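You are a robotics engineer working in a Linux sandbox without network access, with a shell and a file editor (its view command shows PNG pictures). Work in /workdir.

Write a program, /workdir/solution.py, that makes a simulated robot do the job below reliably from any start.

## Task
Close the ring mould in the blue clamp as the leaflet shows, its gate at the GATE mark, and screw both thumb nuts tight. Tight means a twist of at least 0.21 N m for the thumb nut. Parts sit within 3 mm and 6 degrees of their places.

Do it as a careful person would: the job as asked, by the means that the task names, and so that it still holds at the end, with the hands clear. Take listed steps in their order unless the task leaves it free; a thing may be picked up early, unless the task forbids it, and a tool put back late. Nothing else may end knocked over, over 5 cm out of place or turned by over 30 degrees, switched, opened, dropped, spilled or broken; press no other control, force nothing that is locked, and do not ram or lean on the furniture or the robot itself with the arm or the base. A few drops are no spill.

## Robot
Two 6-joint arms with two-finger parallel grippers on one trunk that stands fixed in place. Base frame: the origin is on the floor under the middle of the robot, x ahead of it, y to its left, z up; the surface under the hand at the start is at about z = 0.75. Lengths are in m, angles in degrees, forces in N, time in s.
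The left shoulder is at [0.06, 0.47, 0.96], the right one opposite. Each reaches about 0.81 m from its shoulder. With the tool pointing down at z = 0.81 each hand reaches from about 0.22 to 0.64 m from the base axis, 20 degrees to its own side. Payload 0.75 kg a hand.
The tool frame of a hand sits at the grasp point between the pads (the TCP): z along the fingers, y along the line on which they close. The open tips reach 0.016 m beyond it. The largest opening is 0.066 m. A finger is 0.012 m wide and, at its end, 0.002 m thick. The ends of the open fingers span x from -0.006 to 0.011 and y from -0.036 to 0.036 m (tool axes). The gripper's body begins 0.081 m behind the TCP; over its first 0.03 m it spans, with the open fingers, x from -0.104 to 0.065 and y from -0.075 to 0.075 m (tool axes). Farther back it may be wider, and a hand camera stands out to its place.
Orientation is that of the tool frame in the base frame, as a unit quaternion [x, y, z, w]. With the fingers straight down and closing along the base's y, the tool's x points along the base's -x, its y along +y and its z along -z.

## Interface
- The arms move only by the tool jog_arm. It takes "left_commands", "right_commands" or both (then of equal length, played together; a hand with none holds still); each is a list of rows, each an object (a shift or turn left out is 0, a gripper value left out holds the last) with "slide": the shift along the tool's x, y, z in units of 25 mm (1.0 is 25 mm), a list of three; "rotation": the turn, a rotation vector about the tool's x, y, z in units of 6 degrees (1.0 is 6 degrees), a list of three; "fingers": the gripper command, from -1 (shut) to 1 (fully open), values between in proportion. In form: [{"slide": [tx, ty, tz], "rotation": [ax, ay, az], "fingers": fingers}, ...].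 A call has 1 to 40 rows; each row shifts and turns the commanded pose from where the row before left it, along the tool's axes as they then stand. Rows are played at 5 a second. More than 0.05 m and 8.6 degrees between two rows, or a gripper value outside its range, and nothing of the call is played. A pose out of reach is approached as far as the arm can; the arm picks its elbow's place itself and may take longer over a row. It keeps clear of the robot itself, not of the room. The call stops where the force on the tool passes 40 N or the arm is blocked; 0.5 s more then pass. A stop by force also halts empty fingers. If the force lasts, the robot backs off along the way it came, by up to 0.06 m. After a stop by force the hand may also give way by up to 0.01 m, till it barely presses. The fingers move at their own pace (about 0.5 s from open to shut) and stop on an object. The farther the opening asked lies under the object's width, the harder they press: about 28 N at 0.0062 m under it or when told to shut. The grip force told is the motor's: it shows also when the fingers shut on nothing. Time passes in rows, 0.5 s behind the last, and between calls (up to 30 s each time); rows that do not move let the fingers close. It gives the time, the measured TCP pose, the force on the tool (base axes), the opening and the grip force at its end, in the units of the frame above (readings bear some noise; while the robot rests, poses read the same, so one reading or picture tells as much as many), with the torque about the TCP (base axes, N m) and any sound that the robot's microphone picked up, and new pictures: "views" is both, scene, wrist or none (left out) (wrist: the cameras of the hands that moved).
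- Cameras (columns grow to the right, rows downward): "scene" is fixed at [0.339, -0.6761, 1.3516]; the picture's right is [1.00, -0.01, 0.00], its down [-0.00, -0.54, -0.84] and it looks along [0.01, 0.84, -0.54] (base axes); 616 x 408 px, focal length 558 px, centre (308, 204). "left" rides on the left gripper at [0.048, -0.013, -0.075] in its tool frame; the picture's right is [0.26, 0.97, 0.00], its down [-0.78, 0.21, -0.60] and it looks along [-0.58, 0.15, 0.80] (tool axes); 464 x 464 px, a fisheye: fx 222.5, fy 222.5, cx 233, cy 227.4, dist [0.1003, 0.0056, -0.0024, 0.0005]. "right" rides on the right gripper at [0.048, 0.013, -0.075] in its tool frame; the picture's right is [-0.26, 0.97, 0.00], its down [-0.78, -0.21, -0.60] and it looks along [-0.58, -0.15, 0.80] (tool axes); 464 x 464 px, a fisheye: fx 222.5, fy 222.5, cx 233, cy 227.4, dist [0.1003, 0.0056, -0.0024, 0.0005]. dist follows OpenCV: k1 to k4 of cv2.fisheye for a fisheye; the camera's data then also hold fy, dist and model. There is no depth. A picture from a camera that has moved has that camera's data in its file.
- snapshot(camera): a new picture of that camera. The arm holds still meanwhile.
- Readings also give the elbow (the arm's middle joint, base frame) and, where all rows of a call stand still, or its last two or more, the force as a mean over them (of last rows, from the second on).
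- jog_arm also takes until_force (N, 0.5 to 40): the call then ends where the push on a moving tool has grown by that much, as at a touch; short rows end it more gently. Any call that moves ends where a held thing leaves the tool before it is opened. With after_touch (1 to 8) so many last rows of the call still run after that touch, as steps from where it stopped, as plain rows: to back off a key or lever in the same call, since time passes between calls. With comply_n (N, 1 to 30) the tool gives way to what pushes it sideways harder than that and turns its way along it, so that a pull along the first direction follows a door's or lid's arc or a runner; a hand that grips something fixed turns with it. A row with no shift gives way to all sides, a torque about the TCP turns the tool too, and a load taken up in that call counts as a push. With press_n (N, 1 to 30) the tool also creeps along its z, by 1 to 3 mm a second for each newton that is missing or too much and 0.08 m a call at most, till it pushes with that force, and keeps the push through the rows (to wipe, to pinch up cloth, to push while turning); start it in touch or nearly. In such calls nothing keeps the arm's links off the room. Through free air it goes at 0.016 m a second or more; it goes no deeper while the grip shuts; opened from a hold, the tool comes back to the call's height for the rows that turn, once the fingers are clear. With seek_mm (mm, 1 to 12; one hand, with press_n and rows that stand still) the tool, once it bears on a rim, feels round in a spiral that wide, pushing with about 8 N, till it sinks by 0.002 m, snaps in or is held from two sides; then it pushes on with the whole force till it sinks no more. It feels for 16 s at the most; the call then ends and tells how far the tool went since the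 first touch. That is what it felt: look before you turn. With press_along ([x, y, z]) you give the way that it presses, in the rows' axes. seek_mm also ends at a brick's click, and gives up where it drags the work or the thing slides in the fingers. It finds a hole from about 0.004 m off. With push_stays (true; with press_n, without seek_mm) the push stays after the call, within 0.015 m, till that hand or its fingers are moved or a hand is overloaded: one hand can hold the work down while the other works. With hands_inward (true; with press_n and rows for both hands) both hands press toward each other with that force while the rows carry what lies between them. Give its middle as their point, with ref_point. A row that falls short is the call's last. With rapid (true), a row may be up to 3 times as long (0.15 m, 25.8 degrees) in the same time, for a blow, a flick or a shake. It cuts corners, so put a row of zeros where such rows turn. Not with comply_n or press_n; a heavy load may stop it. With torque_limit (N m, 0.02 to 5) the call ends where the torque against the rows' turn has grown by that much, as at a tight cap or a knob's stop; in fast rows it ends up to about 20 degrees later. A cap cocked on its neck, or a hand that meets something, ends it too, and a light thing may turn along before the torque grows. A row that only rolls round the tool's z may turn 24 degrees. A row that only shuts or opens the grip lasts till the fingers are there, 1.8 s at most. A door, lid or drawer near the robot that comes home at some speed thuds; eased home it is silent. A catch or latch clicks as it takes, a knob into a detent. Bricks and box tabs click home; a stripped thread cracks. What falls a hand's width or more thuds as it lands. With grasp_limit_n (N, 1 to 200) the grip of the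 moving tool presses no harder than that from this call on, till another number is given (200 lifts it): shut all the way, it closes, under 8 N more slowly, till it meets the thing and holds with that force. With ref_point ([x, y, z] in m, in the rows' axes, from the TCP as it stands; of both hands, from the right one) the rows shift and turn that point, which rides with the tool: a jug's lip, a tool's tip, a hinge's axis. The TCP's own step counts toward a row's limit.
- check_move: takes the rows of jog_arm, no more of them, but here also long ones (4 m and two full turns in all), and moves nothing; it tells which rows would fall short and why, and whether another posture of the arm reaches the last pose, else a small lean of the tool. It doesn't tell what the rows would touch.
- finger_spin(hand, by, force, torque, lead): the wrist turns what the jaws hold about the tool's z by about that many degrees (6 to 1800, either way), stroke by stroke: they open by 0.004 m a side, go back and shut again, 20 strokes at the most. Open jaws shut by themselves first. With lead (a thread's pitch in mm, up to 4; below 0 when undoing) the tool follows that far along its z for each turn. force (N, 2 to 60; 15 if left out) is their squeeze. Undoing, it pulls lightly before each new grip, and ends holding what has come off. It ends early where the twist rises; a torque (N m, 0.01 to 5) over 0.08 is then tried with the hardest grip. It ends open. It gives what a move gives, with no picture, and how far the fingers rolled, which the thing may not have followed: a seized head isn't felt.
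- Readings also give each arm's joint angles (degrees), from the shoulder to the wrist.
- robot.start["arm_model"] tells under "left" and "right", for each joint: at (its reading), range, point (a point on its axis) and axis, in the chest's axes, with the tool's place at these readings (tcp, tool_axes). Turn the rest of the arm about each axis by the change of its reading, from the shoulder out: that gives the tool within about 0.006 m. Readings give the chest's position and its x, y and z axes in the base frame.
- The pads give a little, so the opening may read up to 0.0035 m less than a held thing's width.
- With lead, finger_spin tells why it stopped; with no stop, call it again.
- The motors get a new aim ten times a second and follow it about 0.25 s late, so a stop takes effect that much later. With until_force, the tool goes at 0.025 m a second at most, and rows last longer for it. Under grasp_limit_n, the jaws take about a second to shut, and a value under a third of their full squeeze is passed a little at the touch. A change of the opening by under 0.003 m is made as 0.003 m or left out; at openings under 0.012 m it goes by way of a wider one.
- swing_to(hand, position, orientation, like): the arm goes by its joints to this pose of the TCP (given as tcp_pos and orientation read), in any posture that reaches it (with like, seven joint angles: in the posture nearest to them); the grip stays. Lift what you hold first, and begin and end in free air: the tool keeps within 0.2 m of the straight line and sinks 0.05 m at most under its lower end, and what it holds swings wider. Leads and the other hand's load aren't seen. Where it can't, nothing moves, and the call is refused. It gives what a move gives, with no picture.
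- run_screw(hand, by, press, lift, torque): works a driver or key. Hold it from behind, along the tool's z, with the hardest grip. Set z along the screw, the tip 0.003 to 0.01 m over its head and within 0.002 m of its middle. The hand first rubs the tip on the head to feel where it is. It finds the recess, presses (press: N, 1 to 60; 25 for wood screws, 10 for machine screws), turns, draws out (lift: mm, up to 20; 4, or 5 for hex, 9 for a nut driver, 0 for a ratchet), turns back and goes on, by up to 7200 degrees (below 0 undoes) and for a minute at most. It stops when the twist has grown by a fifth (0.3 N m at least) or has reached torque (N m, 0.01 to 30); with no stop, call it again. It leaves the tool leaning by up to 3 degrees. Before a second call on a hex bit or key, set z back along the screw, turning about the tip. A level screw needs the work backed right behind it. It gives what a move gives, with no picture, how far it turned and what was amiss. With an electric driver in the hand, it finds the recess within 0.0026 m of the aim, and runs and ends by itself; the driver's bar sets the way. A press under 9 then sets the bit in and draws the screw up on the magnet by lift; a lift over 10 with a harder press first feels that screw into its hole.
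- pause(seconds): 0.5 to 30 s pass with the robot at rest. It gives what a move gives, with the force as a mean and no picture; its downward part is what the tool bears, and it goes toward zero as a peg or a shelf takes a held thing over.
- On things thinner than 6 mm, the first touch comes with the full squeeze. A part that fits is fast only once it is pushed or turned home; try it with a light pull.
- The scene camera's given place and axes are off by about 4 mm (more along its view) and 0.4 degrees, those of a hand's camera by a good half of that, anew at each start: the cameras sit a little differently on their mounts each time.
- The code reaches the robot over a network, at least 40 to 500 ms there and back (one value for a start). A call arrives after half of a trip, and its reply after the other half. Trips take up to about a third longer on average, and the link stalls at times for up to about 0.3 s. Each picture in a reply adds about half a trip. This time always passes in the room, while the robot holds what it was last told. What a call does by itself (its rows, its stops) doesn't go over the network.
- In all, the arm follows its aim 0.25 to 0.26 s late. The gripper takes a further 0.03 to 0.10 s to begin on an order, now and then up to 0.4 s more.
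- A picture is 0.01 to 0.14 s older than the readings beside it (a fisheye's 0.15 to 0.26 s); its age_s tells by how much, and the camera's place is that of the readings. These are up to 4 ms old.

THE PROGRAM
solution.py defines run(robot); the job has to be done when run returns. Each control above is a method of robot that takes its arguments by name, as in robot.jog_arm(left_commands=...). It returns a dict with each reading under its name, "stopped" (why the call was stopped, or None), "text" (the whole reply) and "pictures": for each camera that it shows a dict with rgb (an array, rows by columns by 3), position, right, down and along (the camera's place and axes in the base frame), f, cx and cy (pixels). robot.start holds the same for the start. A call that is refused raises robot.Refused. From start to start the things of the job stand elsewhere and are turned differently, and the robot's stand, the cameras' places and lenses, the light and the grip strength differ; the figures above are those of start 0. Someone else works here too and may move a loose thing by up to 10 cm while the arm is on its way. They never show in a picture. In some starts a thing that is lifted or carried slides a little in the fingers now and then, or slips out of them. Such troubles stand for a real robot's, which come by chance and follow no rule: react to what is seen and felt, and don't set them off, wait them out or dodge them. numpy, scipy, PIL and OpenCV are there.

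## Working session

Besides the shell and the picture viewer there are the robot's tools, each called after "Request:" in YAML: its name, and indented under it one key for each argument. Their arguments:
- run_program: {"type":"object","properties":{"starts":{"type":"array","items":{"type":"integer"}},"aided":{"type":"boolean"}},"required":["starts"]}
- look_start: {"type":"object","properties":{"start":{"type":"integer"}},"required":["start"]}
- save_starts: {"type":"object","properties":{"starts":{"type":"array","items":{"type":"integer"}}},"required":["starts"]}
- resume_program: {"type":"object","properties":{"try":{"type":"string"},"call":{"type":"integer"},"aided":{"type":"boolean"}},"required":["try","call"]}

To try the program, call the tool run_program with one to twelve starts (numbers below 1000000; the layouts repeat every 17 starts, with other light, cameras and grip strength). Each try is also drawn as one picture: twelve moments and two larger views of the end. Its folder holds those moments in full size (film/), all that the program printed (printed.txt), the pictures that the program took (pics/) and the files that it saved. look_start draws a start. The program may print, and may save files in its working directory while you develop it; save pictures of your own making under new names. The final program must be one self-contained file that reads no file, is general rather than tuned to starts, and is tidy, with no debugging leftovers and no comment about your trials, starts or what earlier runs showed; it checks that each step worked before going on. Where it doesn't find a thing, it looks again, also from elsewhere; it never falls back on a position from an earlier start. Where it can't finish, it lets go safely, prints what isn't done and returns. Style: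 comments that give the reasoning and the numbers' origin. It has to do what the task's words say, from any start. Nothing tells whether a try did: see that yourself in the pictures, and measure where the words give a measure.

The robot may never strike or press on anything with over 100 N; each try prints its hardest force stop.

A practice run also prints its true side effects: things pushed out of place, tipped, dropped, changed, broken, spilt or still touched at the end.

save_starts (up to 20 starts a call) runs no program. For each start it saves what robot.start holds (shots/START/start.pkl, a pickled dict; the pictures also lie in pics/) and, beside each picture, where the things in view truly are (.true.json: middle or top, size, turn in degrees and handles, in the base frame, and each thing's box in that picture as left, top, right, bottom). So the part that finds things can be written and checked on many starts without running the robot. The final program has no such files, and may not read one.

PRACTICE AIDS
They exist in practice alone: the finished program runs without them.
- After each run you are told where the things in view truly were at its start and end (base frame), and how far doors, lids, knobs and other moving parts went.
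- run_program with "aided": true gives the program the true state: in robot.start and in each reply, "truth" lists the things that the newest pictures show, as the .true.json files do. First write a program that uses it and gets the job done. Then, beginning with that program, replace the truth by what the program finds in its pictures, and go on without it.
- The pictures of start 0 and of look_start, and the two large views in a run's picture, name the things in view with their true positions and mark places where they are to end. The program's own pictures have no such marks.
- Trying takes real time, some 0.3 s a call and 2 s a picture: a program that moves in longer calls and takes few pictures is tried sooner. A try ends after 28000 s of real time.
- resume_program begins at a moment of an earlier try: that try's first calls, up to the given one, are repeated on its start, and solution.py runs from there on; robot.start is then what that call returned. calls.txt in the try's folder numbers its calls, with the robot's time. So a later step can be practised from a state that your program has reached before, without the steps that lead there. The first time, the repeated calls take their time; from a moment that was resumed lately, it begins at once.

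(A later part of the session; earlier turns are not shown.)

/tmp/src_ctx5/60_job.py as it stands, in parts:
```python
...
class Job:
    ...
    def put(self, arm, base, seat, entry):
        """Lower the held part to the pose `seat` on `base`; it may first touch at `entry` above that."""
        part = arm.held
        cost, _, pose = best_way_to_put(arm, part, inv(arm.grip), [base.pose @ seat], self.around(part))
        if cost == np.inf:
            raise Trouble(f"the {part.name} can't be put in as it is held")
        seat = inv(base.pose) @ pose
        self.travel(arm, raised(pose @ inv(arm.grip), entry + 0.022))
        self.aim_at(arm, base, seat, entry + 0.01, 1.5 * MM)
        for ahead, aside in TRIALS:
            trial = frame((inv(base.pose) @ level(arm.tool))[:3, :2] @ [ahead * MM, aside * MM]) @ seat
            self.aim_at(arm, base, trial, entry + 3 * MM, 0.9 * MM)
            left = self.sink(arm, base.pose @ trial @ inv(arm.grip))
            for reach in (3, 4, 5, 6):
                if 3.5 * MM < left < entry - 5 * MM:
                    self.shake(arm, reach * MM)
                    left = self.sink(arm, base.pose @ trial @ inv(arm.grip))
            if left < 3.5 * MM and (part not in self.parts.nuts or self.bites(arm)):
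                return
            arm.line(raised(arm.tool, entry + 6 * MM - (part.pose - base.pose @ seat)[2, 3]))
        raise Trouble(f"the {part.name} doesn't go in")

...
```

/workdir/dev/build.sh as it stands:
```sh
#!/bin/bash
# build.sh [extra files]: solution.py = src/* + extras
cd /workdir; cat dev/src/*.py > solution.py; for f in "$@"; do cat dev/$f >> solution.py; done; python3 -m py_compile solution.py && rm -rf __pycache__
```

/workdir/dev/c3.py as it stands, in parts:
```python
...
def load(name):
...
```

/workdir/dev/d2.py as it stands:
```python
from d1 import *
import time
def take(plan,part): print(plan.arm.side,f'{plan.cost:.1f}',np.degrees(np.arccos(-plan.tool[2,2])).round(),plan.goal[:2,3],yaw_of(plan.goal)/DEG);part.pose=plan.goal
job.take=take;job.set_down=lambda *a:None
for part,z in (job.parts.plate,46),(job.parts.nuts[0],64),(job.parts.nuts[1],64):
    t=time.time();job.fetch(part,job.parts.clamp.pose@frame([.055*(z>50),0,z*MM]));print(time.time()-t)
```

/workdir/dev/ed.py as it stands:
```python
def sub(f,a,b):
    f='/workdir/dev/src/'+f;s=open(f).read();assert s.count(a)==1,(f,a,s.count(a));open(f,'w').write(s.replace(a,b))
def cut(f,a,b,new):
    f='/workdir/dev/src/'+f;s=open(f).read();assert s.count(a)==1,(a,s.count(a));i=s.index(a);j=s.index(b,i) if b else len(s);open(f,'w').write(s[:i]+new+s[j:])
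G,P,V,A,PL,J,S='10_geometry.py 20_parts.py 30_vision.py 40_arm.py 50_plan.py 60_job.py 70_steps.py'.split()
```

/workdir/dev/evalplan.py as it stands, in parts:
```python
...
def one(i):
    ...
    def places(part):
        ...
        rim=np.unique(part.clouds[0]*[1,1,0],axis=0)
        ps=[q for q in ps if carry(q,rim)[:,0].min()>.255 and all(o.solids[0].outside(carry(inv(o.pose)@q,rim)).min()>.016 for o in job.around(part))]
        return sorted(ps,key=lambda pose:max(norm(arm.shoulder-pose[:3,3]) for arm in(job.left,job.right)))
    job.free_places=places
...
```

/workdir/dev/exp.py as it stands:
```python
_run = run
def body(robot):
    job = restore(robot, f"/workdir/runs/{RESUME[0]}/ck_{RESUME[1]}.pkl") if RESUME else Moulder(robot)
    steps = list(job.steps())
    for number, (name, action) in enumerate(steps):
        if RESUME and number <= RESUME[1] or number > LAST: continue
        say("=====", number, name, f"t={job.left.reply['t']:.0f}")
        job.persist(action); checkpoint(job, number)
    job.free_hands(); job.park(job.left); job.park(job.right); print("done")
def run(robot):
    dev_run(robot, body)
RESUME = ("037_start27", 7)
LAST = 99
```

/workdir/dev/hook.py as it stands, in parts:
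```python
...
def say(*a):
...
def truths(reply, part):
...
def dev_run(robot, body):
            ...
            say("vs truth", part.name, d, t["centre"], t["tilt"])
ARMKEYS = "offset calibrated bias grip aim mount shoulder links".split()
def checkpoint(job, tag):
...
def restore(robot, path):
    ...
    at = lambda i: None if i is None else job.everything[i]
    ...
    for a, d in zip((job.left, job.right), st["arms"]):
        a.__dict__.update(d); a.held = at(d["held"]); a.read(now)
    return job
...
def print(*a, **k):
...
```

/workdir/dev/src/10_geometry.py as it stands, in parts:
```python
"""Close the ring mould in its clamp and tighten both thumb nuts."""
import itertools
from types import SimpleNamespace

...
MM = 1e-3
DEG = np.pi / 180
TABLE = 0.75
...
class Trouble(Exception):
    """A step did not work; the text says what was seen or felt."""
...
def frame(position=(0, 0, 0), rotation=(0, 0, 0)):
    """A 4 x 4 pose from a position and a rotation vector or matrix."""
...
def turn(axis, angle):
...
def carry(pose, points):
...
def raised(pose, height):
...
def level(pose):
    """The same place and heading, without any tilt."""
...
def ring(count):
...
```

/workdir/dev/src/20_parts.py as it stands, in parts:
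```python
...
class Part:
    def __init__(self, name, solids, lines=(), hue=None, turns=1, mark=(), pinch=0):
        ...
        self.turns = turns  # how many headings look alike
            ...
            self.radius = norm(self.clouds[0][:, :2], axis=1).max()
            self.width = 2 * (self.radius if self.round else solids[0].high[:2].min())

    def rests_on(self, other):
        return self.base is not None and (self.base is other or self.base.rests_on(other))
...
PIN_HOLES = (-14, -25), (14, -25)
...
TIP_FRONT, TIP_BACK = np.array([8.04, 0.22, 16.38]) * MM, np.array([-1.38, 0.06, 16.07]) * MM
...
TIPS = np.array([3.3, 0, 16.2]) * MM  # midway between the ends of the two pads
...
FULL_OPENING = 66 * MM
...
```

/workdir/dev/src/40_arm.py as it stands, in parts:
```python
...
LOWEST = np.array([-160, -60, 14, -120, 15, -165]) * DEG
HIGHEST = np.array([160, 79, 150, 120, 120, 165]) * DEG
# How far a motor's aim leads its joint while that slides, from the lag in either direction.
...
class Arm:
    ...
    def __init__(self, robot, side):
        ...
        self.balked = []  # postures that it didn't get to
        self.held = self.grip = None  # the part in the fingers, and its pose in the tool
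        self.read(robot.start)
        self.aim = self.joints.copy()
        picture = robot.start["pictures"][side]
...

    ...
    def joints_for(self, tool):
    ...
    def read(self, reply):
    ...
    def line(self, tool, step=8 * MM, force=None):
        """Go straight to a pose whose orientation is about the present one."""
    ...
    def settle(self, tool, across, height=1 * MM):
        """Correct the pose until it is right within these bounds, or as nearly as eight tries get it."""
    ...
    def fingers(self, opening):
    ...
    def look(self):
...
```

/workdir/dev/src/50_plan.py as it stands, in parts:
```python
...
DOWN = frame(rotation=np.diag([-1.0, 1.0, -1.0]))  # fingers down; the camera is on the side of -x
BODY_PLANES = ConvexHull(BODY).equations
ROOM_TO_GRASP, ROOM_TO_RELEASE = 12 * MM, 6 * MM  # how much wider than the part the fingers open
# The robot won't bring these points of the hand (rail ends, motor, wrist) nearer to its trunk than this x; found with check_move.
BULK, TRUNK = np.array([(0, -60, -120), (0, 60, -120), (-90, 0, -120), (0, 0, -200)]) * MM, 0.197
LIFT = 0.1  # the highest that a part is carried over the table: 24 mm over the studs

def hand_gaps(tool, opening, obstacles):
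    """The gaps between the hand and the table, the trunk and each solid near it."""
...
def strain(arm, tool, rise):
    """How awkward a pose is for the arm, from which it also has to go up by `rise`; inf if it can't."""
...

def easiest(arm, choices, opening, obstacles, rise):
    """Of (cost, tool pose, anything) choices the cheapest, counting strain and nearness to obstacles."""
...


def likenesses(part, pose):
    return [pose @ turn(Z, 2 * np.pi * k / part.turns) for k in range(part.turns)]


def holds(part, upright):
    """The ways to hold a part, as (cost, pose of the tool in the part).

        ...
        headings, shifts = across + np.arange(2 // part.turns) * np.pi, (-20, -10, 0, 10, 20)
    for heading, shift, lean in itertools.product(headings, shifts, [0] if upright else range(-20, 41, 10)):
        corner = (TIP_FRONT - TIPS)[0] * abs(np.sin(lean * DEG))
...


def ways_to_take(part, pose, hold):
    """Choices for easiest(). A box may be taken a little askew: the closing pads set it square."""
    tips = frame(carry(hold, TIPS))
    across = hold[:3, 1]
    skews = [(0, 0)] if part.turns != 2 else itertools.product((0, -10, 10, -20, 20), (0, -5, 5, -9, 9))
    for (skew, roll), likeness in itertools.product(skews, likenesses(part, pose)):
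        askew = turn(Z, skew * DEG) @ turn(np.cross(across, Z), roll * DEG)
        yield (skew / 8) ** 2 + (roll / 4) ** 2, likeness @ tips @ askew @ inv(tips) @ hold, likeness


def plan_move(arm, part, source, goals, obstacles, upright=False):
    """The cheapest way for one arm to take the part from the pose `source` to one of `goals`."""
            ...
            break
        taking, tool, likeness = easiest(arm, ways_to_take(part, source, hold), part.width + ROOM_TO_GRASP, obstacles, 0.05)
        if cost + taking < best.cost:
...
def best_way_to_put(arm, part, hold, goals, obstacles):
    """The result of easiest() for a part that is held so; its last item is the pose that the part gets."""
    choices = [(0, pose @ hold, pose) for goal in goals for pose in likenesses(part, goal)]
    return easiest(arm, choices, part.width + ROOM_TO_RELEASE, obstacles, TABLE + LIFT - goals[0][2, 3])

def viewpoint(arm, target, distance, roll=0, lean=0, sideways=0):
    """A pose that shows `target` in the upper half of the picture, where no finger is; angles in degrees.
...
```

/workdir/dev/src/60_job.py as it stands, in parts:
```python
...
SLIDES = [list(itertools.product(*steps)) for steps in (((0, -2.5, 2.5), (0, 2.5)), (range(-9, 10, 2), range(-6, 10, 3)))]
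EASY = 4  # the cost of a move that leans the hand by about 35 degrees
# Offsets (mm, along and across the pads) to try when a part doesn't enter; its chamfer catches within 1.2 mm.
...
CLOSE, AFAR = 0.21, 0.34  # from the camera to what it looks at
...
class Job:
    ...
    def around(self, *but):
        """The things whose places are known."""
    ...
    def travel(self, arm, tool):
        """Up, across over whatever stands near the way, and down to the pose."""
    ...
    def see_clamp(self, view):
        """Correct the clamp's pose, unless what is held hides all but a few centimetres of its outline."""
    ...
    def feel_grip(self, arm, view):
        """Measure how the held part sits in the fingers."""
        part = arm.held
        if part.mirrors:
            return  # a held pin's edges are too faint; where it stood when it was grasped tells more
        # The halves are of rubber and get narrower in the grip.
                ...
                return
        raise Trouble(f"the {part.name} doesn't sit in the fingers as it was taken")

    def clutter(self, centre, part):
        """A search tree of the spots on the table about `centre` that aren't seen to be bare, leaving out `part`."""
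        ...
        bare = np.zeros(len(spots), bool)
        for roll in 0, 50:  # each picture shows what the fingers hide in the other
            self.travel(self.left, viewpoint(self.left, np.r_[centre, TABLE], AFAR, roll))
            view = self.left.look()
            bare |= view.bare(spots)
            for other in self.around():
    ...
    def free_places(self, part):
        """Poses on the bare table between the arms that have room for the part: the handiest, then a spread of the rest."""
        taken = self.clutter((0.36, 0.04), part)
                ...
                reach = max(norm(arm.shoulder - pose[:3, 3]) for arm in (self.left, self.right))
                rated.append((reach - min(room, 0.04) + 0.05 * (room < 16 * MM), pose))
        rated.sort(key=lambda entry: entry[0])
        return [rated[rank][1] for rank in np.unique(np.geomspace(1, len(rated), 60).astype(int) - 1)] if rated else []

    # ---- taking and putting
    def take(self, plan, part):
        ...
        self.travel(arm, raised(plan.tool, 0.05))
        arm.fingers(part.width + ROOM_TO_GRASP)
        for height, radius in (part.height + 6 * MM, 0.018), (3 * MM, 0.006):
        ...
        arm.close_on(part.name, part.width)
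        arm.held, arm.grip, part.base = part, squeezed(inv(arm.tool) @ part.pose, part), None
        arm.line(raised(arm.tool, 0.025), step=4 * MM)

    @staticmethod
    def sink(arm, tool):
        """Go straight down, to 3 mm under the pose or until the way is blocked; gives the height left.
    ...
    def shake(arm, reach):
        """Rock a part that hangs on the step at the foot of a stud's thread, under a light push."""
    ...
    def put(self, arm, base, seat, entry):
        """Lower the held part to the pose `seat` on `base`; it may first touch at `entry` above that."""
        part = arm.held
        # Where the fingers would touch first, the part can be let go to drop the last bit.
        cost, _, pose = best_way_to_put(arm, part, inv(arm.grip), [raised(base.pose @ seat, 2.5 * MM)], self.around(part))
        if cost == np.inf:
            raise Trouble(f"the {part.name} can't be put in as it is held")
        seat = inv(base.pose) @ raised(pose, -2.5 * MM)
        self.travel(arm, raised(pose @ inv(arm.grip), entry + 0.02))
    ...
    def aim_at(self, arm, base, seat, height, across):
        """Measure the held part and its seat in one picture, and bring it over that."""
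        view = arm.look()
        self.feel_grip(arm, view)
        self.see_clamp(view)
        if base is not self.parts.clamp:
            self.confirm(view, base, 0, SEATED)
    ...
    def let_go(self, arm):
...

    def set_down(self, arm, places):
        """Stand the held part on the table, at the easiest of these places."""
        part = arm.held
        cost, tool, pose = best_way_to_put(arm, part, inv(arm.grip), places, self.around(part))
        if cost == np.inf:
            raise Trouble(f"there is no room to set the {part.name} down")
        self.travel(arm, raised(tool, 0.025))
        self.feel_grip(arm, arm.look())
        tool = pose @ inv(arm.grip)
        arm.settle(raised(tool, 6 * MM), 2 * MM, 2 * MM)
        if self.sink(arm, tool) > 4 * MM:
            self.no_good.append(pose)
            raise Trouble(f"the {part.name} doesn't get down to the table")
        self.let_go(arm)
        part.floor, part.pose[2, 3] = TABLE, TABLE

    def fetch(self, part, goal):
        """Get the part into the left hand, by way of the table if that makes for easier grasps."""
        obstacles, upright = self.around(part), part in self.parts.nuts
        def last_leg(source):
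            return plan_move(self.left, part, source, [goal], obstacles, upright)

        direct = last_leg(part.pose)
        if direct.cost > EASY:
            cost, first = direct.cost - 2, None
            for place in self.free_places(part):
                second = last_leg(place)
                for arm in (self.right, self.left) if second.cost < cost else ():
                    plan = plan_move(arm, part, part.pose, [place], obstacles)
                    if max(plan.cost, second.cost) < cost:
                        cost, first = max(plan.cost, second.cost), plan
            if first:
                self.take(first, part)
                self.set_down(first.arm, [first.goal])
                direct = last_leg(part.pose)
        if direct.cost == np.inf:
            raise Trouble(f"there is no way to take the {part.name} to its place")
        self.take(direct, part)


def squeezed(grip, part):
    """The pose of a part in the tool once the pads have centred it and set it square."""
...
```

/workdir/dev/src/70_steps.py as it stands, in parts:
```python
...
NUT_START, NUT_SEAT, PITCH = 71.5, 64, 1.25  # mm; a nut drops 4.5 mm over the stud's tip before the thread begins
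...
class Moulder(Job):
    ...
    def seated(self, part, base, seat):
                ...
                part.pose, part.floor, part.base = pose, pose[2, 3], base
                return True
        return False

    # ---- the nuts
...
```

View /workdir/pics/m.png

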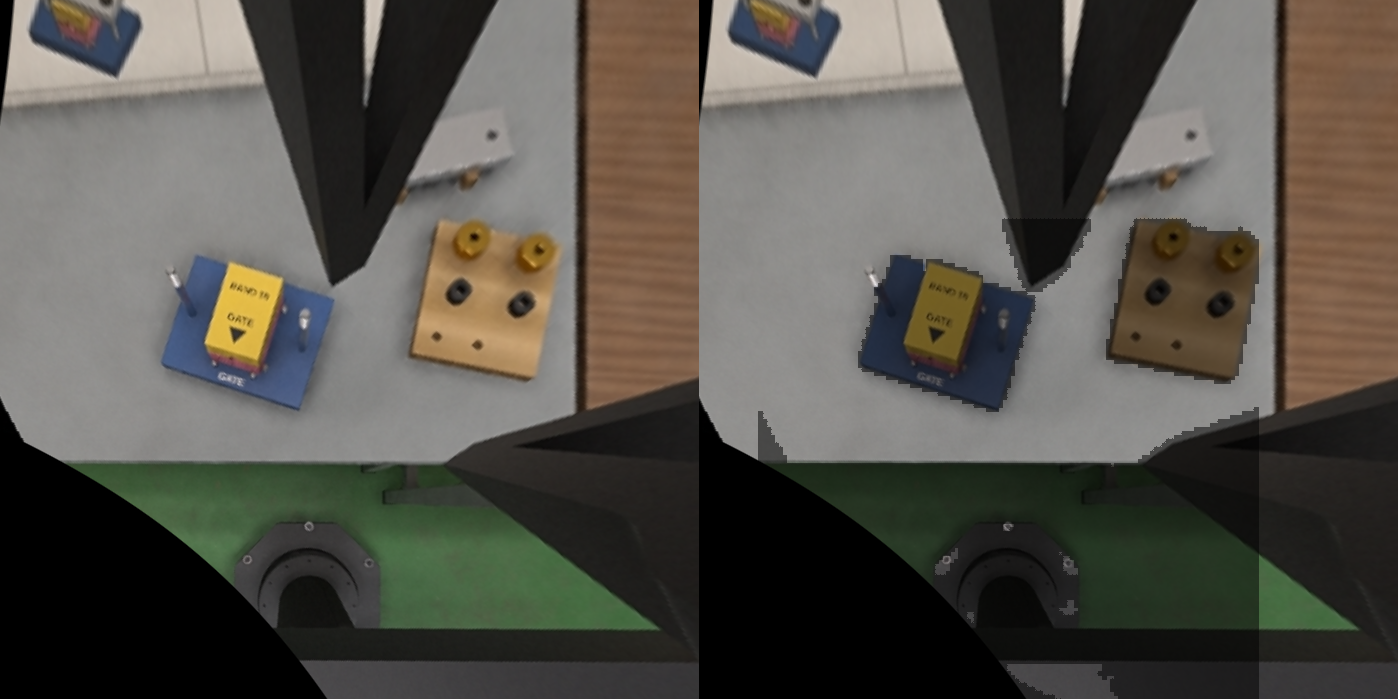

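```bash
cd /workdir/dev; cat > d4.py <<'E'
from d1 import *
part=job.parts.plate;arm=job.right;R=[]
for shift,lean,skew,roll in itertools.product((-20,-10,0,10,20),(-50,-40,-30,30,40,50,55),(0,-10,10,-20,20,-28,28),(0,-5,5,-9,9)):
    corner=(TIP_FRONT-TIPS)[0]*abs(np.sin(lean*DEG));hold=frame([shift*MM,0,part.pinch+corner])@turn(Y,-lean*DEG)@DOWN@frame(-TIPS)
    tips=frame(carry(hold,TIPS));askew=turn(Z,skew*DEG)@turn(np.cross(hold[:3,1],Z),roll*DEG)
    for lk in likenesses(part,part.pose):
        tool=lk@tips@askew@inv(tips)@hold;s=strain(arm,tool,.05)
        if s<np.inf: R.append((abs(roll),abs(shift),abs(skew),lean,round(s,1),round(hand_gaps(tool,.066,job.around(part)).min()/MM,1),(arm.joints_for(tool)/DEG).round().tolist()))
for r in sorted(R)[:30]:print(r)
E
python3 d4.py 037_start27 7 305 | sed 's/np.float64//g'
```

```text
(0, 0, 28, -50, (0.2), (-10.8), [24.0, 78.0, 35.0, 56.0, 46.0, 93.0])
(0, 0, 28, 50, (0.2), (4.4), [25.0, 78.0, 34.0, 55.0, 47.0, -85.0])
(0, 0, 28, 55, (0.1), (-5.4), [24.0, 78.0, 37.0, 65.0, 46.0, -95.0])
(0, 10, 28, -50, (0.2), (-15.0), [25.0, 79.0, 34.0, 55.0, 46.0, 95.0])
(0, 10, 28, -50, (0.2), (-4.4), [23.0, 78.0, 36.0, 56.0, 47.0, 92.0])
(0, 10, 28, 50, (0.2), (4.1), [24.0, 78.0, 35.0, 55.0, 47.0, -87.0])
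(0, 10, 28, 55, (0.1), (-5.4), [23.0, 78.0, 38.0, 65.0, 46.0, -96.0])
(0, 10, 28, 55, (0.1), (-2.6), [25.0, 79.0, 36.0, 64.0, 45.0, -94.0])
(0, 20, 28, -50, (0.1), (-2.7), [22.0, 77.0, 37.0, 57.0, 47.0, 90.0])
(0, 20, 28, 50, (0.1), (4.3), [23.0, 77.0, 36.0, 56.0, 48.0, -88.0])
(0, 20, 28, 55, (0.1), (-0.1), [22.0, 77.0, 39.0, 66.0, 47.0, -97.0])
(5, 0, 28, -50, (0.1), (-14.1), [25.0, 76.0, 40.0, 58.0, 41.0, 86.0])
(5, 0, 28, -40, (0.4), (-0.6), [27.0, 77.0, 33.0, 37.0, 46.0, 107.0])
(5, 0, 28, 40, (0.4), (11.2), [28.0, 78.0, 31.0, 36.0, 47.0, -71.0])
(5, 0, 28, 50, (0.1), (-2.2), [25.0, 76.0, 39.0, 57.0, 41.0, -92.0])
(5, 0, 28, 55, (0.1), (-11.9), [24.0, 76.0, 42.0, 68.0, 41.0, -102.0])
(5, 10, 28, -50, (0.1), (-16.1), [26.0, 76.0, 39.0, 57.0, 41.0, 88.0])
(5, 10, 28, -50, (0.1), (-9.1), [24.0, 75.0, 42.0, 59.0, 42.0, 85.0])
(5, 10, 28, -40, (0.3), (4.8), [26.0, 76.0, 34.0, 38.0, 46.0, 105.0])
(5, 10, 28, -40, (0.5), (-5.9), [28.0, 78.0, 31.0, 36.0, 46.0, 109.0])
(5, 10, 28, 40, (0.3), (11.1), [27.0, 77.0, 32.0, 37.0, 46.0, -73.0])
(5, 10, 28, 40, (0.5), (11.2), [29.0, 78.0, 29.0, 35.0, 47.0, -70.0])
(5, 10, 28, 50, (0.1), (-2.2), [24.0, 75.0, 41.0, 58.0, 42.0, -93.0])
(5, 10, 28, 50, (0.1), (-1.1), [26.0, 76.0, 38.0, 56.0, 41.0, -90.0])
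(5, 10, 28, 55, (0.1), (-7.3), [23.0, 76.0, 43.0, 68.0, 42.0, -104.0])
(5, 10, 28, 55, (0.1), (-6.5), [25.0, 77.0, 41.0, 67.0, 41.0, -101.0])
(5, 20, 28, -50, (0.1), (-20.8), [27.0, 77.0, 38.0, 57.0, 40.0, 90.0])
(5, 20, 28, -50, (0.1), (-9.1), [23.0, 75.0, 43.0, 59.0, 42.0, 84.0])
(5, 20, 28, -40, (0.2), (10.2), [25.0, 76.0, 35.0, 39.0, 46.0, 104.0])
(5, 20, 28, -40, (0.6), (-5.8), [29.0, 79.0, 29.0, 35.0, 46.0, 111.0])
```

```bash
cd /workdir; python3 - <<'E'
import pickle
s=pickle.load(open('shots/10/start.pkl','rb'))
for side in 'left','right': print(s['arm_model'][side]['range'],s['arm_model'][side]['at'])
import sys;sys.path.insert(0,'dev')
from cases import *
job=Moulder(SimpleNamespace(start=s));print(job.left.joints/DEG,job.right.joints/DEG)
E
```

```text
[[-175.0, 175.0], [-104.0, 70.0], [0.0, 0.0], [2.0, 178.0], [-175.0, 175.0], [-105.0, 126.0], [-175.0, 175.0]] [61.23, 22.0, 0.0, 61.06, 0.07, 98.33, 60.89]
[[-175.0, 175.0], [-104.0, 70.0], [0.0, 0.0], [2.0, 178.0], [-175.0, 175.0], [-105.0, 126.0], [-175.0, 175.0]] [40.46, 7.75, 0.0, 92.76, 0.04, 80.69, 40.22]
[-61.26  33.2   49.93  -0.05  98.21 -60.92] [40.45 18.99 81.53 -0.02 80.7  40.22]
```

```bash
cd /workdir/dev; cat > /tmp/e.py <<'E'
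import sys;sys.path.insert(0,'/workdir/dev')
from ed import *
sub(A,'HIGHEST = np.array([160, 79,','HIGHEST = np.array([160, 80,')
sub(A,'''        self.held = self.grip = None  # the part in the fingers, and its pose in the tool
''','''        self.held = self.grip = None  # the part in the fingers, and its pose in the tool
        self.hold = None  # the tool's pose in that part, as it was taken
''')
sub(PL,'range(-20, 41, 10)','range(-20, 51, 10)')
sub(PL,'''ROOM_TO_GRASP, ROOM_TO_RELEASE = 12 * MM, 6 * MM  # how much wider than the part the fingers open
''','''ROOM_TO_RELEASE = 6 * MM  # how much wider than the part the fingers open
''')
sub(P,'''            self.width = 2 * (self.radius if self.round else solids[0].high[:2].min())
''','''            self.width = 2 * (self.radius if self.round else solids[0].high[:2].min())
            self.opening = FULL_OPENING if turns == 2 else self.width + 12 * MM  # of the fingers that come to take it
''')
cut(PL,'def ways_to_take(','def plan_move(','''def ways_to_take(part, pose, hold):
    """Choices for easiest(). The far plate may be taken askew: the closing pads set it square."""
    tips, across = frame(carry(hold, TIPS)), hold[:3, 1]
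    skews = [(0, 0)] if part.turns != 2 else itertools.product((0, -10, 10, -20, 20, -27, 27), (0, -4, 4, -8, 8))
    for (skew, roll), likeness in itertools.product(skews, likenesses(part, pose)):
        askew = turn(Z, skew * DEG) @ turn(np.cross(across, Z), roll * DEG)
        lower = part.width / 2 * abs(np.sin(roll * DEG))  # so that the higher fingertip still meets the part's side
        yield (skew / 10) ** 2 + (roll / 3) ** 2, likeness @ raised(tips, -lower) @ askew @ inv(tips) @ hold, likeness


''')
sub(PL,'ways_to_take(part, source, hold), part.width + ROOM_TO_GRASP,','ways_to_take(part, source, hold), part.opening,')
sub(J,'arm.fingers(part.width + ROOM_TO_GRASP)','arm.fingers(part.opening)')
sub(J,'''        arm.held, arm.grip, part.base = part, squeezed(inv(arm.tool) @ part.pose, part), None
''','''        arm.held, arm.grip, part.base = part, squeezed(inv(arm.tool) @ part.pose, part), None
        arm.hold = inv(arm.grip)
''')
sub(J,'''        """Measure how the held part sits in the fingers."""''','''        """Measure how the held part sits in the fingers; tell whether it could be made out there."""''')
sub(J,'''            return  # a held pin's''','''            return True  # a held pin's''')
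sub(J,'''                return
        raise Trouble(f"the {part.name} doesn't sit in the fingers as it was taken")
''','''                return True
        return False
''')
sub(J,'''        self.feel_grip(arm, view)
        self.see_clamp(view)
''','''        if not self.feel_grip(arm, view):
            raise Trouble(f"the {arm.held.name} doesn't sit in the fingers as it was taken")
        self.see_clamp(view)
''')
cut(J,'    def set_down(','    def fetch(','''    def set_down(self, arm, places):
        """Stand the held part on the table, at the easiest of these places; if it hangs askew, the table rights it."""
        part = arm.held
        cost, tool, pose = best_way_to_put(arm, part, arm.hold, [raised(place, DROP) for place in places], self.around(part))
        if cost == np.inf:
            raise Trouble(f"there is no room to set the {part.name} down")
        self.travel(arm, raised(tool, 0.03))
        measured = self.feel_grip(arm, arm.look())
        tool = frame((pose @ arm.hold @ inv(arm.tool) @ arm.tool - pose @ arm.hold @ arm.grip)[:3, 3]) @ tool
        arm.settle(raised(tool, 0.015), 2 * MM, 2 * MM)
        self.sink(arm, raised(tool, -DROP))
        if carry(part.pose, np.vstack(part.clouds))[:, 2].min() > TABLE + (4 if measured else 14) * MM:
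            self.no_good.append(pose)
            raise Trouble(f"the {part.name} doesn't get down to the table")
        self.let_go(arm)
        part.pose = level(part.pose)
        part.floor = part.pose[2, 3] = TABLE

''')
sub(J,'''        tool = frame((pose @ arm.hold @ inv(arm.tool) @ arm.tool - pose @ arm.hold @ arm.grip)[:3, 3]) @ tool
''','''        tool = frame((pose - tool @ arm.grip)[:3, 3]) @ tool
''')
sub(J,'''        # Where the fingers would touch first, the part can be let go to drop the last bit.
        cost, _, pose = best_way_to_put(arm, part, inv(arm.grip), [raised(base.pose @ seat, 2.5 * MM)], self.around(part))''','''        cost, _, pose = best_way_to_put(arm, part, inv(arm.grip), [raised(base.pose @ seat, DROP)], self.around(part))''')
sub(J,'raised(pose, -2.5 * MM)','raised(pose, -DROP)')
sub(J,'''EASY = 4 ''','''DROP = 2.5 * MM  # where the fingers would touch down first, a part may be let go from so high
EASY = 4 ''')
sub(J,'''        for roll in 0, 50:  # each picture shows what the fingers hide in the other
            self.travel(self.left, viewpoint(self.left, np.r_[centre, TABLE], AFAR, roll))
            view = self.left.look()
''','''        arm = self.right if self.left.held else self.left
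        for roll in 0, 50:  # each picture shows what the fingers hide in the other
            self.travel(arm, viewpoint(arm, np.r_[centre, TABLE], AFAR, roll))
            view = arm.look()
''')
E
python3 /tmp/e.py; grep -n "FULL_OPENING =" src/*; sed -i 's/ARMKEYS = "offset/ARMKEYS = "balked offset/' hook.py; python3 d2.py 037_start27 7 305
```

```text
src/20_parts.py:76:FULL_OPENING = 66 * MM
right 14.0 40.0 [ 0.43 -0.03] 0.0
left 3.3 20.0 [0.46 0.1 ] 71.9327360827172
44.39204478263855
right 0.3 0.0 [0.37 0.01] 29.999999999999996
left 0.4 0.0 [0.44 0.05] -123.06729856916309
1.915088176727295
right 0.5 10.0 [0.37 0.01] 59.99999999999999
left 0.9 0.0 [0.44 0.05] -123.06729856916309
2.9374630451202393
```

```bash
cd /workdir/dev; cat > /tmp/e.py <<'E'
import sys;sys.path.insert(0,'/workdir/dev')
from ed import *
sub(G,'import itertools\n','import heapq\nimport itertools\n')
cut(PL,'def easiest(','def likenesses(','''def easiest(arm, choices, opening, obstacles, rise, limit=np.inf):
    """Of (cost, tool pose, anything) choices the cheapest under `limit`, counting strain and nearness to obstacles."""
    def nearness(tool):
        gaps = hand_gaps(tool, opening, obstacles)
        return 3 * np.exp(-gaps / (2 * MM)).sum() if gaps.min() > -0.5 * MM else np.inf

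    # Both take time to work out, so they are only added to the choice that is in the lead.
    surcharges = (lambda tool: strain(arm, tool, rise)), nearness
    queue = sorted((cost, number, 0, tool, extra) for number, (cost, tool, extra) in enumerate(choices))
    while queue and queue[0][0] < limit:
        cost, number, added, tool, extra = queue[0]
        if added == len(surcharges):
            return cost, tool, extra
        heapq.heapreplace(queue, (cost + surcharges[added](tool), number, added + 1, tool, extra))
    return np.inf, None, None


''')
cut(PL,'def plan_move(','def viewpoint(','''def plan_move(arm, part, source, goals, obstacles, upright=False, limit=np.inf):
    """The cheapest way for one arm to take the part from the pose `source` to one of the (cost, pose) `goals`."""
    best = SimpleNamespace(cost=limit, arm=None)
    for cost, hold in sorted(holds(part, upright), key=lambda way: way[0]):
        if cost >= best.cost:
            break
        taking, tool, likeness = easiest(arm, ways_to_take(part, source, hold), part.opening, obstacles, 0.05, best.cost - cost)
        if tool is not None:
            putting, _, goal = best_way_to_put(arm, part, hold, goals, obstacles, best.cost - cost - taking)
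            if goal is not None:
                best = SimpleNamespace(cost=cost + taking + putting, arm=arm, tool=tool, source=likeness, goal=goal)
    return best


def best_way_to_put(arm, part, hold, goals, obstacles, limit=np.inf):
    """The result of easiest() for a part that is held so; its last item is the pose that the part gets."""
    choices = [(cost, raised(pose @ hold, DROP), pose) for cost, goal in goals for pose in likenesses(part, goal)]
    rise = TABLE + LIFT - DROP - choices[0][2][2, 3] if choices else 0
    return easiest(arm, choices, part.width + ROOM_TO_RELEASE, obstacles, rise, limit)


''')
sub(J,'''DROP = 2.5 * MM  # where the fingers would touch down first, a part may be let go from so high
''','')
sub(PL,'''LIFT = 0.1 ''','''DROP = 2.5 * MM  # where the fingers would touch down first, a part may be let go from so high
LIFT = 0.1 ''')
sub(J,'[raised(base.pose @ seat, DROP)]','[(0, base.pose @ seat)]')
sub(J,'inv(base.pose) @ raised(pose, -DROP)','inv(base.pose) @ pose')
sub(J,'[raised(place, DROP) for place in places]','places')
sub(J,'self.sink(arm, raised(tool, -DROP))','self.sink(arm, tool)')
sub(J,'''        """Poses on the bare table between the arms that have room for the part: the handiest, then a spread of the rest."""''',
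 '''        """Poses on the bare table that have room for the part, as (cost, pose): the handiest, and a spread of the rest."""''')
sub(J,'''rated.append((reach - min(room, 0.04) + 0.05 * (room < 16 * MM), pose))''','''rated.append(((reach - min(room, 0.04)) / 0.1 + 0.5 * (room < 16 * MM), pose))''')
sub(J,'''        return [rated[rank][1] for rank in np.unique(np.geomspace(1, len(rated), 60).astype(int) - 1)] if rated else []
''','''        ranks = np.unique(np.geomspace(1, len(rated), 60).astype(int) - 1) if rated else []
        return [(rated[rank][0] - rated[0][0], rated[rank][1]) for rank in ranks]
''')
cut(J,'    def fetch(','def squeezed(','''    def fetch(self, part, goal):
        """Get the part into the left hand, by way of the table if that makes for easier grasps."""
        def last_leg(source, limit=np.inf):
            return plan_move(self.left, part, source, [(0, goal)], obstacles, part in self.parts.nuts, limit)

        obstacles = self.around(part)
        direct = last_leg(part.pose)
        if direct.cost > EASY:
            limit = direct.cost - 1
            places = [(cost + last_leg(place, limit).cost, place) for cost, place in self.free_places(part)]
            first = min((plan_move(arm, part, part.pose, places, obstacles, limit=limit) for arm in (self.right, self.left)),
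                        key=lambda plan: plan.cost)
            if first.arm:
                self.take(first, part)
                self.set_down(first.arm, [(0, first.goal)])
                direct = last_leg(part.pose)
        if not direct.arm:
            raise Trouble(f"there is no way to take the {part.name} to its place")
        self.take(direct, part)


''')
E
python3 /tmp/e.py;  sed -i 's/ARMKEYS = "balked offset/ARMKEYS = "balked hold offset/' hook.py; python3 d2.py 037_start27 7 305; grep -n "def set_down" -A20 src/60_job.py
```

```text
right 15.4 40.0 [ 0.4  -0.04] 90.0
left 1.9 10.0 [0.46 0.1 ] -108.0672639172828
6.226046800613403
right 0.8 10.0 [0.38 0.01] 59.99999999999999
left 0.4 0.0 [0.44 0.05] -123.06729856916309
1.083874225616455
right 1.4 10.0 [0.38 0.01] 59.99999999999999
left 0.9 0.0 [0.44 0.05] -123.06729856916309
2.254500150680542
382:    def set_down(self, arm, places):
383-        """Stand the held part on the table, at the easiest of these places; if it hangs askew, the table rights it."""
384-        part = arm.held
385-        cost, tool, pose = best_way_to_put(arm, part, arm.hold, places, self.around(part))
386-        if cost == np.inf:
387-            raise Trouble(f"there is no room to set the {part.name} down")
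388-        self.travel(arm, raised(tool, 0.03))
389-        measured = self.feel_grip(arm, arm.look())
390-        tool = frame((pose - tool @ arm.grip)[:3, 3]) @ tool
391-        arm.settle(raised(tool, 0.015), 2 * MM, 2 * MM)
392-        self.sink(arm, tool)
393-        if carry(part.pose, np.vstack(part.clouds))[:, 2].min() > TABLE + (4 if measured else 14) * MM:
394-            self.no_good.append(pose)
395-            raise Trouble(f"the {part.name} doesn't get down to the table")
396-        self.let_go(arm)
397-        part.pose = level(part.pose)
398-        part.floor = part.pose[2, 3] = TABLE
399-
400-    def fetch(self, part, goal):
401-        """Get the part into the left hand, by way of the table if that makes for easier grasps."""
402-        def last_leg(source, limit=np.inf):
```

```bash
cd /workdir/dev; cat > /tmp/e.py <<'E'
import sys;sys.path.insert(0,'/workdir/dev')
from ed import *
sub(PL,'raised(pose @ hold, DROP), pose)','pose @ hold, pose)')
sub(PL,'TABLE + LIFT - DROP - ','TABLE + LIFT - ')
sub(J,'best_way_to_put(arm, part, arm.hold, places','best_way_to_put(arm, part, raised(arm.hold, DROP), places')
sub(J,'best_way_to_put(arm, part, inv(arm.grip), [(0,','best_way_to_put(arm, part, raised(inv(arm.grip), DROP), [(0,')
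sub(PL,'''DROP = 2.5 * MM  # where the fingers would touch down first, a part may be let go from so high
''','')
sub(J,'''EASY = 4 ''','''DROP = 2.5 * MM  # where the fingers would touch down first, a part may be let go from so high
EASY = 4 ''')
E
python3 /tmp/e.py; python3 - <<'E'
s=open('/workdir/dev/evalplan.py').read()
s=s.replace("return sorted(ps,key=lambda pose:max(norm(arm.shoulder-pose[:3,3]) for arm in(job.left,job.right)))","ps=sorted(((max(norm(arm.shoulder-pose[:3,3]) for arm in(job.left,job.right))/.1,pose) for pose in ps),key=lambda e:e[0]);import numpy as np;return [(ps[r][0]-ps[0][0],ps[r][1]) for r in np.unique(np.geomspace(1,len(ps),60).astype(int)-1)]").replace(";import numpy as np;",";")
open('/workdir/dev/evalplan.py','w').write(s)
s=open('/workdir/dev/hook.py').read()
s=s.replace('''a.__dict__.update(d);''','''a.__dict__.update(d);''')
E
python3 evalplan.py; cd ..; dev/build.sh hook.py exp.py
```

```text
 0 far 0.548 | l1.9/20 | l1.1/10 | l1.3/10 | l1.7/20 | l1.0/0 | r3.2/10 l2.0/10 | l1.7/10 | l2.8/20 | r0.3/0 l0.1/0 | r0.2/0 l0.1/0  15s
 1 far 0.570 | l1.9/20 | l1.6/10 | l2.1/20 | l3.0/30 | l1.0/0 | r3.2/10 l2.1/10 | l2.3/20 | r2.3/0 l1.2/0 | r0.5/0 l0.4/0 | r0.2/0 l0.1/0  37s
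 2 far 0.526 | l1.9/20 | l0.9/0 | l1.1/10 | l1.7/20 | l0.8/0 | l4.1/30 | l1.4/10 | l2.3/20 | r0.5/10 l0.1/0 | r0.2/0 l0.1/0  15s
 3 far 0.563 | l2.5/10 | l0.9/0 | l1.1/10 | l1.6/20 | l0.8/0 | r3.3/10 l2.0/10 | l1.4/10 | l2.1/20 | l2.2/0 | r0.3/0 l0.1/0  13s
 4 far 0.593 | l2.0/20 | l1.1/10 | l1.8/20 | l3.0/30 | l0.8/0 | r3.1/0 l2.1/10 | l1.6/10 | l3.0/20 | r0.6/0 l0.4/0 | r0.2/0 l0.1/0  20s
 5 far 0.586 | l1.6/20 | l1.9/20 | l3.0/30 | r0.8/0 l0.7/0 | l0.9/0 | r2.9/0 l1.9/10 | l2.5/20 | r2.3/0 l1.2/0 | r0.6/0 l0.4/0 | r0.2/0 l0.1/0  37s
 6 far 0.509 | l1.7/20 | l0.9/0 | l0.9/0 | l0.8/0 | l0.8/0 | r5.7/30 l1.9/10 | l1.2/0 | l1.4/10 | l0.5/0 | r0.4/0 l0.1/0  14s
 7 far 0.556 | l1.7/20 | l1.1/10 | l1.3/10 | l1.8/20 | l2.4/20 | l5.0/40 | l1.5/10 | l2.7/20 | r0.5/10 l0.1/0 | r0.2/0 l0.1/0  13s
 8 far 0.598 | l2.2/20 | l2.2/20 | l3.5/30 | r0.8/0 l0.7/0 | l0.9/0 | r3.0/0 l2.0/10 | l2.8/20 | r2.3/0 l1.2/0 | r0.6/0 l0.4/0 | r0.2/0 l0.1/0  35s
 9 far 0.658 | l2.1/20 | l2.9/30 | r0.9/0 l0.8/0 | r0.8/0 l0.7/0 | l1.2/0 | r3.8/10 l2.0/10 | l3.9/30 | r2.5/0 l1.4/10 | r0.3/0 l0.1/0 | r0.6/0 l0.4/0  42s
10 far 0.570 | l2.0/20 | l3.0/30 | | r0.8/0 l0.8/0 | l2.3/30 | r14.8/40 l2.0/10 | r2.6/0 l1.4/10 | r2.3/0 l1.2/0 | r0.8/10 l0.4/0 | r0.2/0 l0.1/0  53s
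11 far 0.616 | l1.7/20 | l0.9/0 | l1.0/0 | l1.1/10 | l0.8/0 | l5.3/40 | l1.2/0 | l2.0/10 | l1.3/0 | r0.6/0 l0.4/0  13s
12 far 0.618 | l2.4/0 l2.0/20 | l2.1/20 | l3.1/30 | r0.8/0 l0.7/0 | l0.8/0 | r3.3/10 l2.1/10 | l3.5/30 | r2.4/0 l1.2/0 | r0.6/0 l0.4/0 | r0.3/0 l0.2/0  45s
13 far 0.570 | l2.1/20 | l0.9/0 | l0.9/0 | l0.9/0 | l1.0/0 | l3.3/30 | l1.3/0 | l1.4/10 | l0.6/10 l0.1/0 | r0.6/0 l0.4/0  6s
14 far 0.593 | l1.7/20 | l0.9/0 | l0.9/0 | l1.0/10 | l0.9/0 | l4.5/30 | l1.2/0 | l1.6/10 | l0.2/0 | r0.8/10 l0.4/0  12s
15 far 0.512 | l1.7/20 | l1.1/10 | l1.6/10 | l2.3/20 | l0.9/0 | l5.8/30 | l1.4/10 | l2.2/20 | l0.8/0 | r0.2/0 l0.1/0  7s
16 far 0.591 | l1.7/20 | l1.1/10 | l1.7/20 | l2.8/30 | l0.8/0 | r3.3/10 l1.9/10 | l2.0/10 | l3.3/30 | r0.6/0 l0.4/0 | r0.2/0 l0.1/0  14s
```

Request:
resume_program:
  try: "037_start27"
  call: 302
  aided: true

```text
start 27: the program ran to its end; ended at 1927 s after 823 calls; force stops 0; side effects: none; picture: runs/039_start27/film.png
truly, at the start (base frame, m): mould clamp middle [0.458, 0.099, 0.788], turned -108.0 degrees; pink mould half middle [0.456, 0.261, 0.758], turned -128.0 degrees; brass core middle [0.441, -0.161, 0.772], turned -102.0 degrees; yellow mould half middle [0.624, 0.118, 0.758], turned -98.0 degrees; pressure plate middle [0.627, -0.076, 0.766], turned -78.0 degrees; locating pin middle [0.454, -0.082, 0.766], turned -102.0 degrees; spacer middle [0.493, -0.1, 0.767], turned -102.0 degrees; locating pin middle [0.446, -0.121, 0.766], turned -102.0 degrees; spacer middle [0.481, -0.159, 0.767], turned -102.0 degrees; thumb nut middle [0.538, -0.109, 0.77], turned -102.0 degrees; thumb nut middle [0.526, -0.168, 0.77], turned -102.0 degrees; fittings board middle [0.49, -0.13, 0.756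], turned -102.0 degrees; plate rest middle [0.627, -0.076, 0.756], turned -78.0 degrees
truly, at the end (base frame, m): mould clamp middle [0.452, 0.103, 0.788], turned -110.0 degrees; pink mould half middle [0.452, 0.103, 0.772], turned -109.0 degrees; yellow mould half middle [0.453, 0.103, 0.788], turned -109.0 degrees; pressure plate middle [0.452, 0.103, 0.8], turned 70.0 degrees; thumb nut middle [0.433, 0.051, 0.822], turned -165.0 degrees; thumb nut middle [0.47, 0.155, 0.822], turned -26.0 degrees; ring case middle [0.455, 0.485, 0.769], turned -94.0 degrees; ring case middle [0.455, 0.565, 0.769], turned -87.0 degrees; ring case middle [0.54, 0.485, 0.769], turned -89.0 degrees; fittings board middle [0.49, -0.13, 0.756], turned -101.0 degrees; pad middle [0.54, 0.525, 0.753], turned -90.0 degrees; ring case middle [0.54, 0.565, 0.769], turned -85.0 degrees; ring case middle [0.625, 0.485, 0.769], turned -86.0 degrees; counterweight middle [0.625, -0.531, 0.767], turned -90.0 degrees; ring case middle [0.625, 0.565, 0.769], turned -93.0 degrees; counterweight middle [0.625, -0.599, 0.767], turned -90.0 degrees
```

```bash
cd /workdir/dev; python3 sum.py 039; grep -v -E "\] line|fit search|fit clamp" ../runs/039_start27/dev.log | cut -c1-130 | head -24; python3 tr.py 039_start27 322 345 "pressure plate" | cut -c1-200 | awk 'NR%2'
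```

```text
## 039_start27
8@302: R16.9/40 !325 the pressure plate has left the fingers! N R8.3/40 s-0.1 L2.9/10 s3.3 ok 9@428: R2.8/0 s-0.9 L1.4/0 s5.8 s-3.4 ok 10@508: R3.1/10 !517 the spacer isn't where it was seen! N R2.5/0 s-0.9 L1.4/10 s-2.5 ok 11@613: R0.5/9 s0.2 L0.1/0 s1.0 bit ok 12@685: R0.9/9 s-0.1 L0.4/0 s6.1 s6.2 s6.2 s6.0 s4.1 s6.4 s6.4 s6.5 !810 the thumb nut doesn't go in! s2.8 N L0.3/0 s1.4 bit ok 13@873: 14@965: 15@1110: ok ok cpu 93.
[302] ===== 8 putting in a pressure plate t=532
[307] take pressure plate right cost 16.9 lean 40 [ 27.21  79.09  27.69  36.25  49.19 -71.3 ]
[310] fingers 66.0 -> 65.9
[311]   fit pressure plate share 0.87 match 0.93 score 0.81 [ 0.28 -0.12  0.08 -0.27 -0.08 -0.22]
[314] settle True [ 0.04 -0.18  0.78]
[315]   fit pressure plate share 0.84 match 0.99 score 0.71 [-0.12 -0.04 -0.29 -0.67 -0.37  0.24]
[317] settle True [1.21 0.39 1.81]
[321] settle True [0.12 0.11 0.18]
[323] fingers 0.0 -> 48.0
[325] STOP jog_arm stopped in row 6 (right hand): the held thing left the tool; the commanded pose is now the measured one False
[325] PRINT Trouble: the pressure plate has left the fingers
[328] fingers 10.0 -> 9.9
[334]   fit pressure plate share 0.93 match 0.12 score 0.10 [-3.12 -4.18 -0.53  0.21 -0.67  0.26]
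[334]   fit pressure plate share 0.54 match 0.01 score 0.02 [-0.29 -1.18 -0.03  0.13  0.52 -2.28]
[336]   fit pressure plate share 0.93 match 0.13 score 0.08 [-3.14 -4.53 -0.44 -0.32  0.64  0.9 ]
[336]   fit pressure plate share 0.10 match 0.00 score 0.02 [ 0.48 -0.02  0.03  0.02  0.21 -0.14]
[338]   fit pressure plate share 0.86 match 0.17 score 0.10 [-2.53 -6.01 -0.74 -0.55 -0.73  3.8 ]
[338]   fit pressure plate share 1.00 match 0.27 score 0.18 [ 3.69  6.32  0.92  2.11 -0.65  7.63]
[338] seated pressure plate False
[341]   fit pressure plate share 1.00 match 0.85 score 0.52 [-1.21 -0.32  2.12 -0.62  0.39  0.06]
[341]   fit pressure plate share 1.00 match 0.70 score 0.48 [ 2.67  0.19  2.51 -0.63  0.01  0.26]
[341]   fit pressure plate share 1.00 match 0.69 score 0.69 [-1.36  0.57  0.76 -0.38  0.06  0.34]
[341]   fit pressure plate share 1.00 match 0.37 score 0.37 [-1.4   0.31  0.75 -0.39  0.05  0.38]
[341]   fit pressure plate share 1.00 match 0.69 score 0.43 [10.71 -4.27 -4.09  1.1   0.14  0.35]
322 587 r 1 [622 -81 774] 65.9 [ 8  3 -1] [626 -76 766]y-78t0 
324 590 r 7 [619 -82 792] 48.0 [10  5 -4] [624 -74 784]y-101t0 
326 593 l 1 [296 350 952] 54.5 [-1  1 -1] [622 -76 766]y-104t0 
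328 595 r 2 [618 -84 837] 9.9 [10  5 -2] [622 -76 766]y-104t0 
330 598 r 2 [618 -84 872] 9.9 [ 6  4 -2] [622 -76 766]y-104t0 
332 607 l 18 [474  84 872] 54.5 [-7  7 -1] [622 -76 766]y-104t0 
334 609 l 1 [474  84 872] 54.5 [-7  6  0] [622 -76 766]y-104t0 
336 613 l 1 [471 123 884] 54.5 [ 5 -4  0] [622 -76 766]y-104t0 
338 620 l 1 [436  87 883] 54.5 [-1  2 -1] [622 -76 766]y-104t0 
340 630 r 17 [ 590 -102  887] 9.9 [-8 -5  0] [622 -76 766]y-104t0 
342 638 r 17 [ 297 -352  952] 9.9 [3 2 0] [622 -76 766]y-104t0 
344 643 l 1 [ 356   41 1005] 54.5 [-4  8 -3] [622 -76 766]y-104t0 
```

```bash
cd /workdir/dev; python3 tr2.py 039_start27 724 790 "thumb nut" "mould clamp" | grep -E "fit|sink|fingers" | cut -c1-190;  grep -E "^\[7[3-6].\]   fit clamp" ../runs/039_start27/dev.log | cut -c1-130
```

```text
725 (114.7,-48.2,758) t0 dz62 F0  fit thumb nut match 0.90 score 0.70 [-1.08 0.82 0.87 0. -0.09 0. ]
727 (114.7,-48.2,758) t0 dz39 F1  fit thumb nut match 0.93 score 0.73 [-0.22 -0.2 1.45 0. -0.21 -0.01]
736 (55.6,-1.7,854) t1 dz18 F-1  fit thumb nut match 0.91 score 0.72 [ 0.06 -0.11 1.66 0.64 1.94 -0. ]
741 (55.4,-0.8,842) t3 dz17 F-3  fit thumb nut match 0.92 score 0.74 [-0.29 0. 0.18 0.13 0.5 -0. ]
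750 (55.8,1.4,834) t3 dz17 F14 sink left 6.09
752 (56.0,0.5,837) t3 dz17 F-3  fit thumb nut match 0.91 score 0.74 [ 0.83 -0.13 -0.27 -1.07 -4.02 -0.03]
757 (56.7,1.7,834) t2 dz17 F11 sink left 6.23
759 (57.4,2.9,840) t2 dz17 F-1  fit thumb nut match 0.91 score 0.73 [ 0.13 -0.04 -0.13 0.06 -0.38 0. ]
766 (54.5,2.1,834) t2 dz17 F9 sink left 6.17
768 (54.8,1.2,836) t2 dz17 F-2  fit thumb nut match 0.88 score 0.73 [ 0. -0.01 -0.01 -0.38 0.08 -0. ]
772 (56.3,-0.5,834) t2 dz17 F13 sink left 5.95
774 (55.6,-1.7,836) t1 dz17 F-4  fit thumb nut match 0.92 score 0.72 [ 0.06 -0.02 -0.08 -0.08 -0.14 -0. ]
781 (55.4,-0.8,829) t0 dz20 F10 sink left 4.12
783 (55.1,1.2,836) t1 dz20 F-3  fit thumb nut match 0.98 score 0.78 [ 0. -0.04 -2.56 0.27 2.45 0.01]
789 (57.3,0.8,834) t3 dz20 F10 sink left 6.43
[736]   fit clamp share 0.73 match 1.00 score 0.96 [-0.28  0.59  0.56 -0.07 -0.16 -0.14]
[741]   fit clamp share 0.67 match 1.00 score 0.97 [ 0.15  0.19  0.62 -0.07 -0.21 -0.04]
[752]   fit clamp share 0.65 match 1.00 score 0.96 [ 0.3  -0.21  0.47 -0.05 -0.2  -0.01]
[759]   fit clamp share 0.70 match 1.00 score 0.98 [-0.07 -0.02  0.53 -0.07 -0.23  0.05]
[768]   fit clamp share 0.70 match 1.00 score 0.98 [-0.31 -0.28  0.52 -0.07 -0.19 -0.  ]
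```

```bash
cd /workdir; cat > dev/exp_shake.py <<'E'
def probe(job, part, base, seat, entry):
    arm = job.left
    job.fetch(part, base.pose @ seat)
    cost, _, pose = best_way_to_put(arm, part, raised(inv(arm.grip), DROP), [(0, base.pose @ seat)], job.around(part))
    seat = inv(base.pose) @ pose
    job.travel(arm, raised(pose @ inv(arm.grip), entry + 0.02)); job.aim_at(arm, base, seat, entry + 0.01, 1.5 * MM)
    def tr():
        t = min(truths(arm.reply, part), key=lambda t: norm(t["centre"] - arm.tool[:3, 3])); return f"t{t['tilt']} dz{(arm.tool[2,3]-t['centre'][2])/MM:.0f}"
    for way in ring(10):
        trial = frame(way * 2.2 * MM) @ seat
        job.aim_at(arm, base, trial, entry + 3 * MM, 0.9 * MM)
        out = [f"{job.sink(arm, base.pose @ trial @ inv(arm.grip)) / MM:.1f}", tr()]
        for reach in 2.5, 3.5:
            if arm.tool[2, 3] - (base.pose @ trial @ inv(arm.grip))[2, 3] > 3.5 * MM:
                job.shake(arm, reach * MM); out += ["->", f"{job.sink(arm, base.pose @ trial @ inv(arm.grip)) / MM:.1f}", tr()]
        say("PROBE", *out)
        arm.line(raised(arm.tool, entry + 6 * MM - (part.pose - base.pose @ seat)[2, 3]))
    job.put(arm, base, seat, entry); job.let_go(arm)
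def body(robot):
    job = restore(robot, f"/workdir/runs/{RESUME[0]}/ck_{RESUME[1]}.pkl"); p = job.parts
    if RESUME[1] == 11: probe(job, p.nuts[1], p.clamp, frame(np.array([55, 0, NUT_START]) * MM), 4.5 * MM)
    if RESUME[1] == 2: probe(job, p.pins[0], p.pink, frame(np.array([*PIN_HOLES[0], 7]) * MM), 9 * MM)
def run(robot):
    dev_run(robot, body)
RESUME = ("039_start27", 11)
E
dev/build.sh hook.py exp_shake.py; grep "\] checkpoint" runs/039_start27/dev.log; tail -2 runs/039_start27/calls.txt | cut -c1-100
```

```text
[428] checkpoint 8
[508] checkpoint 9
[613] checkpoint 10
[685] checkpoint 11
[873] checkpoint 12
[965] checkpoint 13
[1110] checkpoint 14
[1120] checkpoint 15
1124 1925.3 s jog_arm
1125 1926.5 s jog_arm
```

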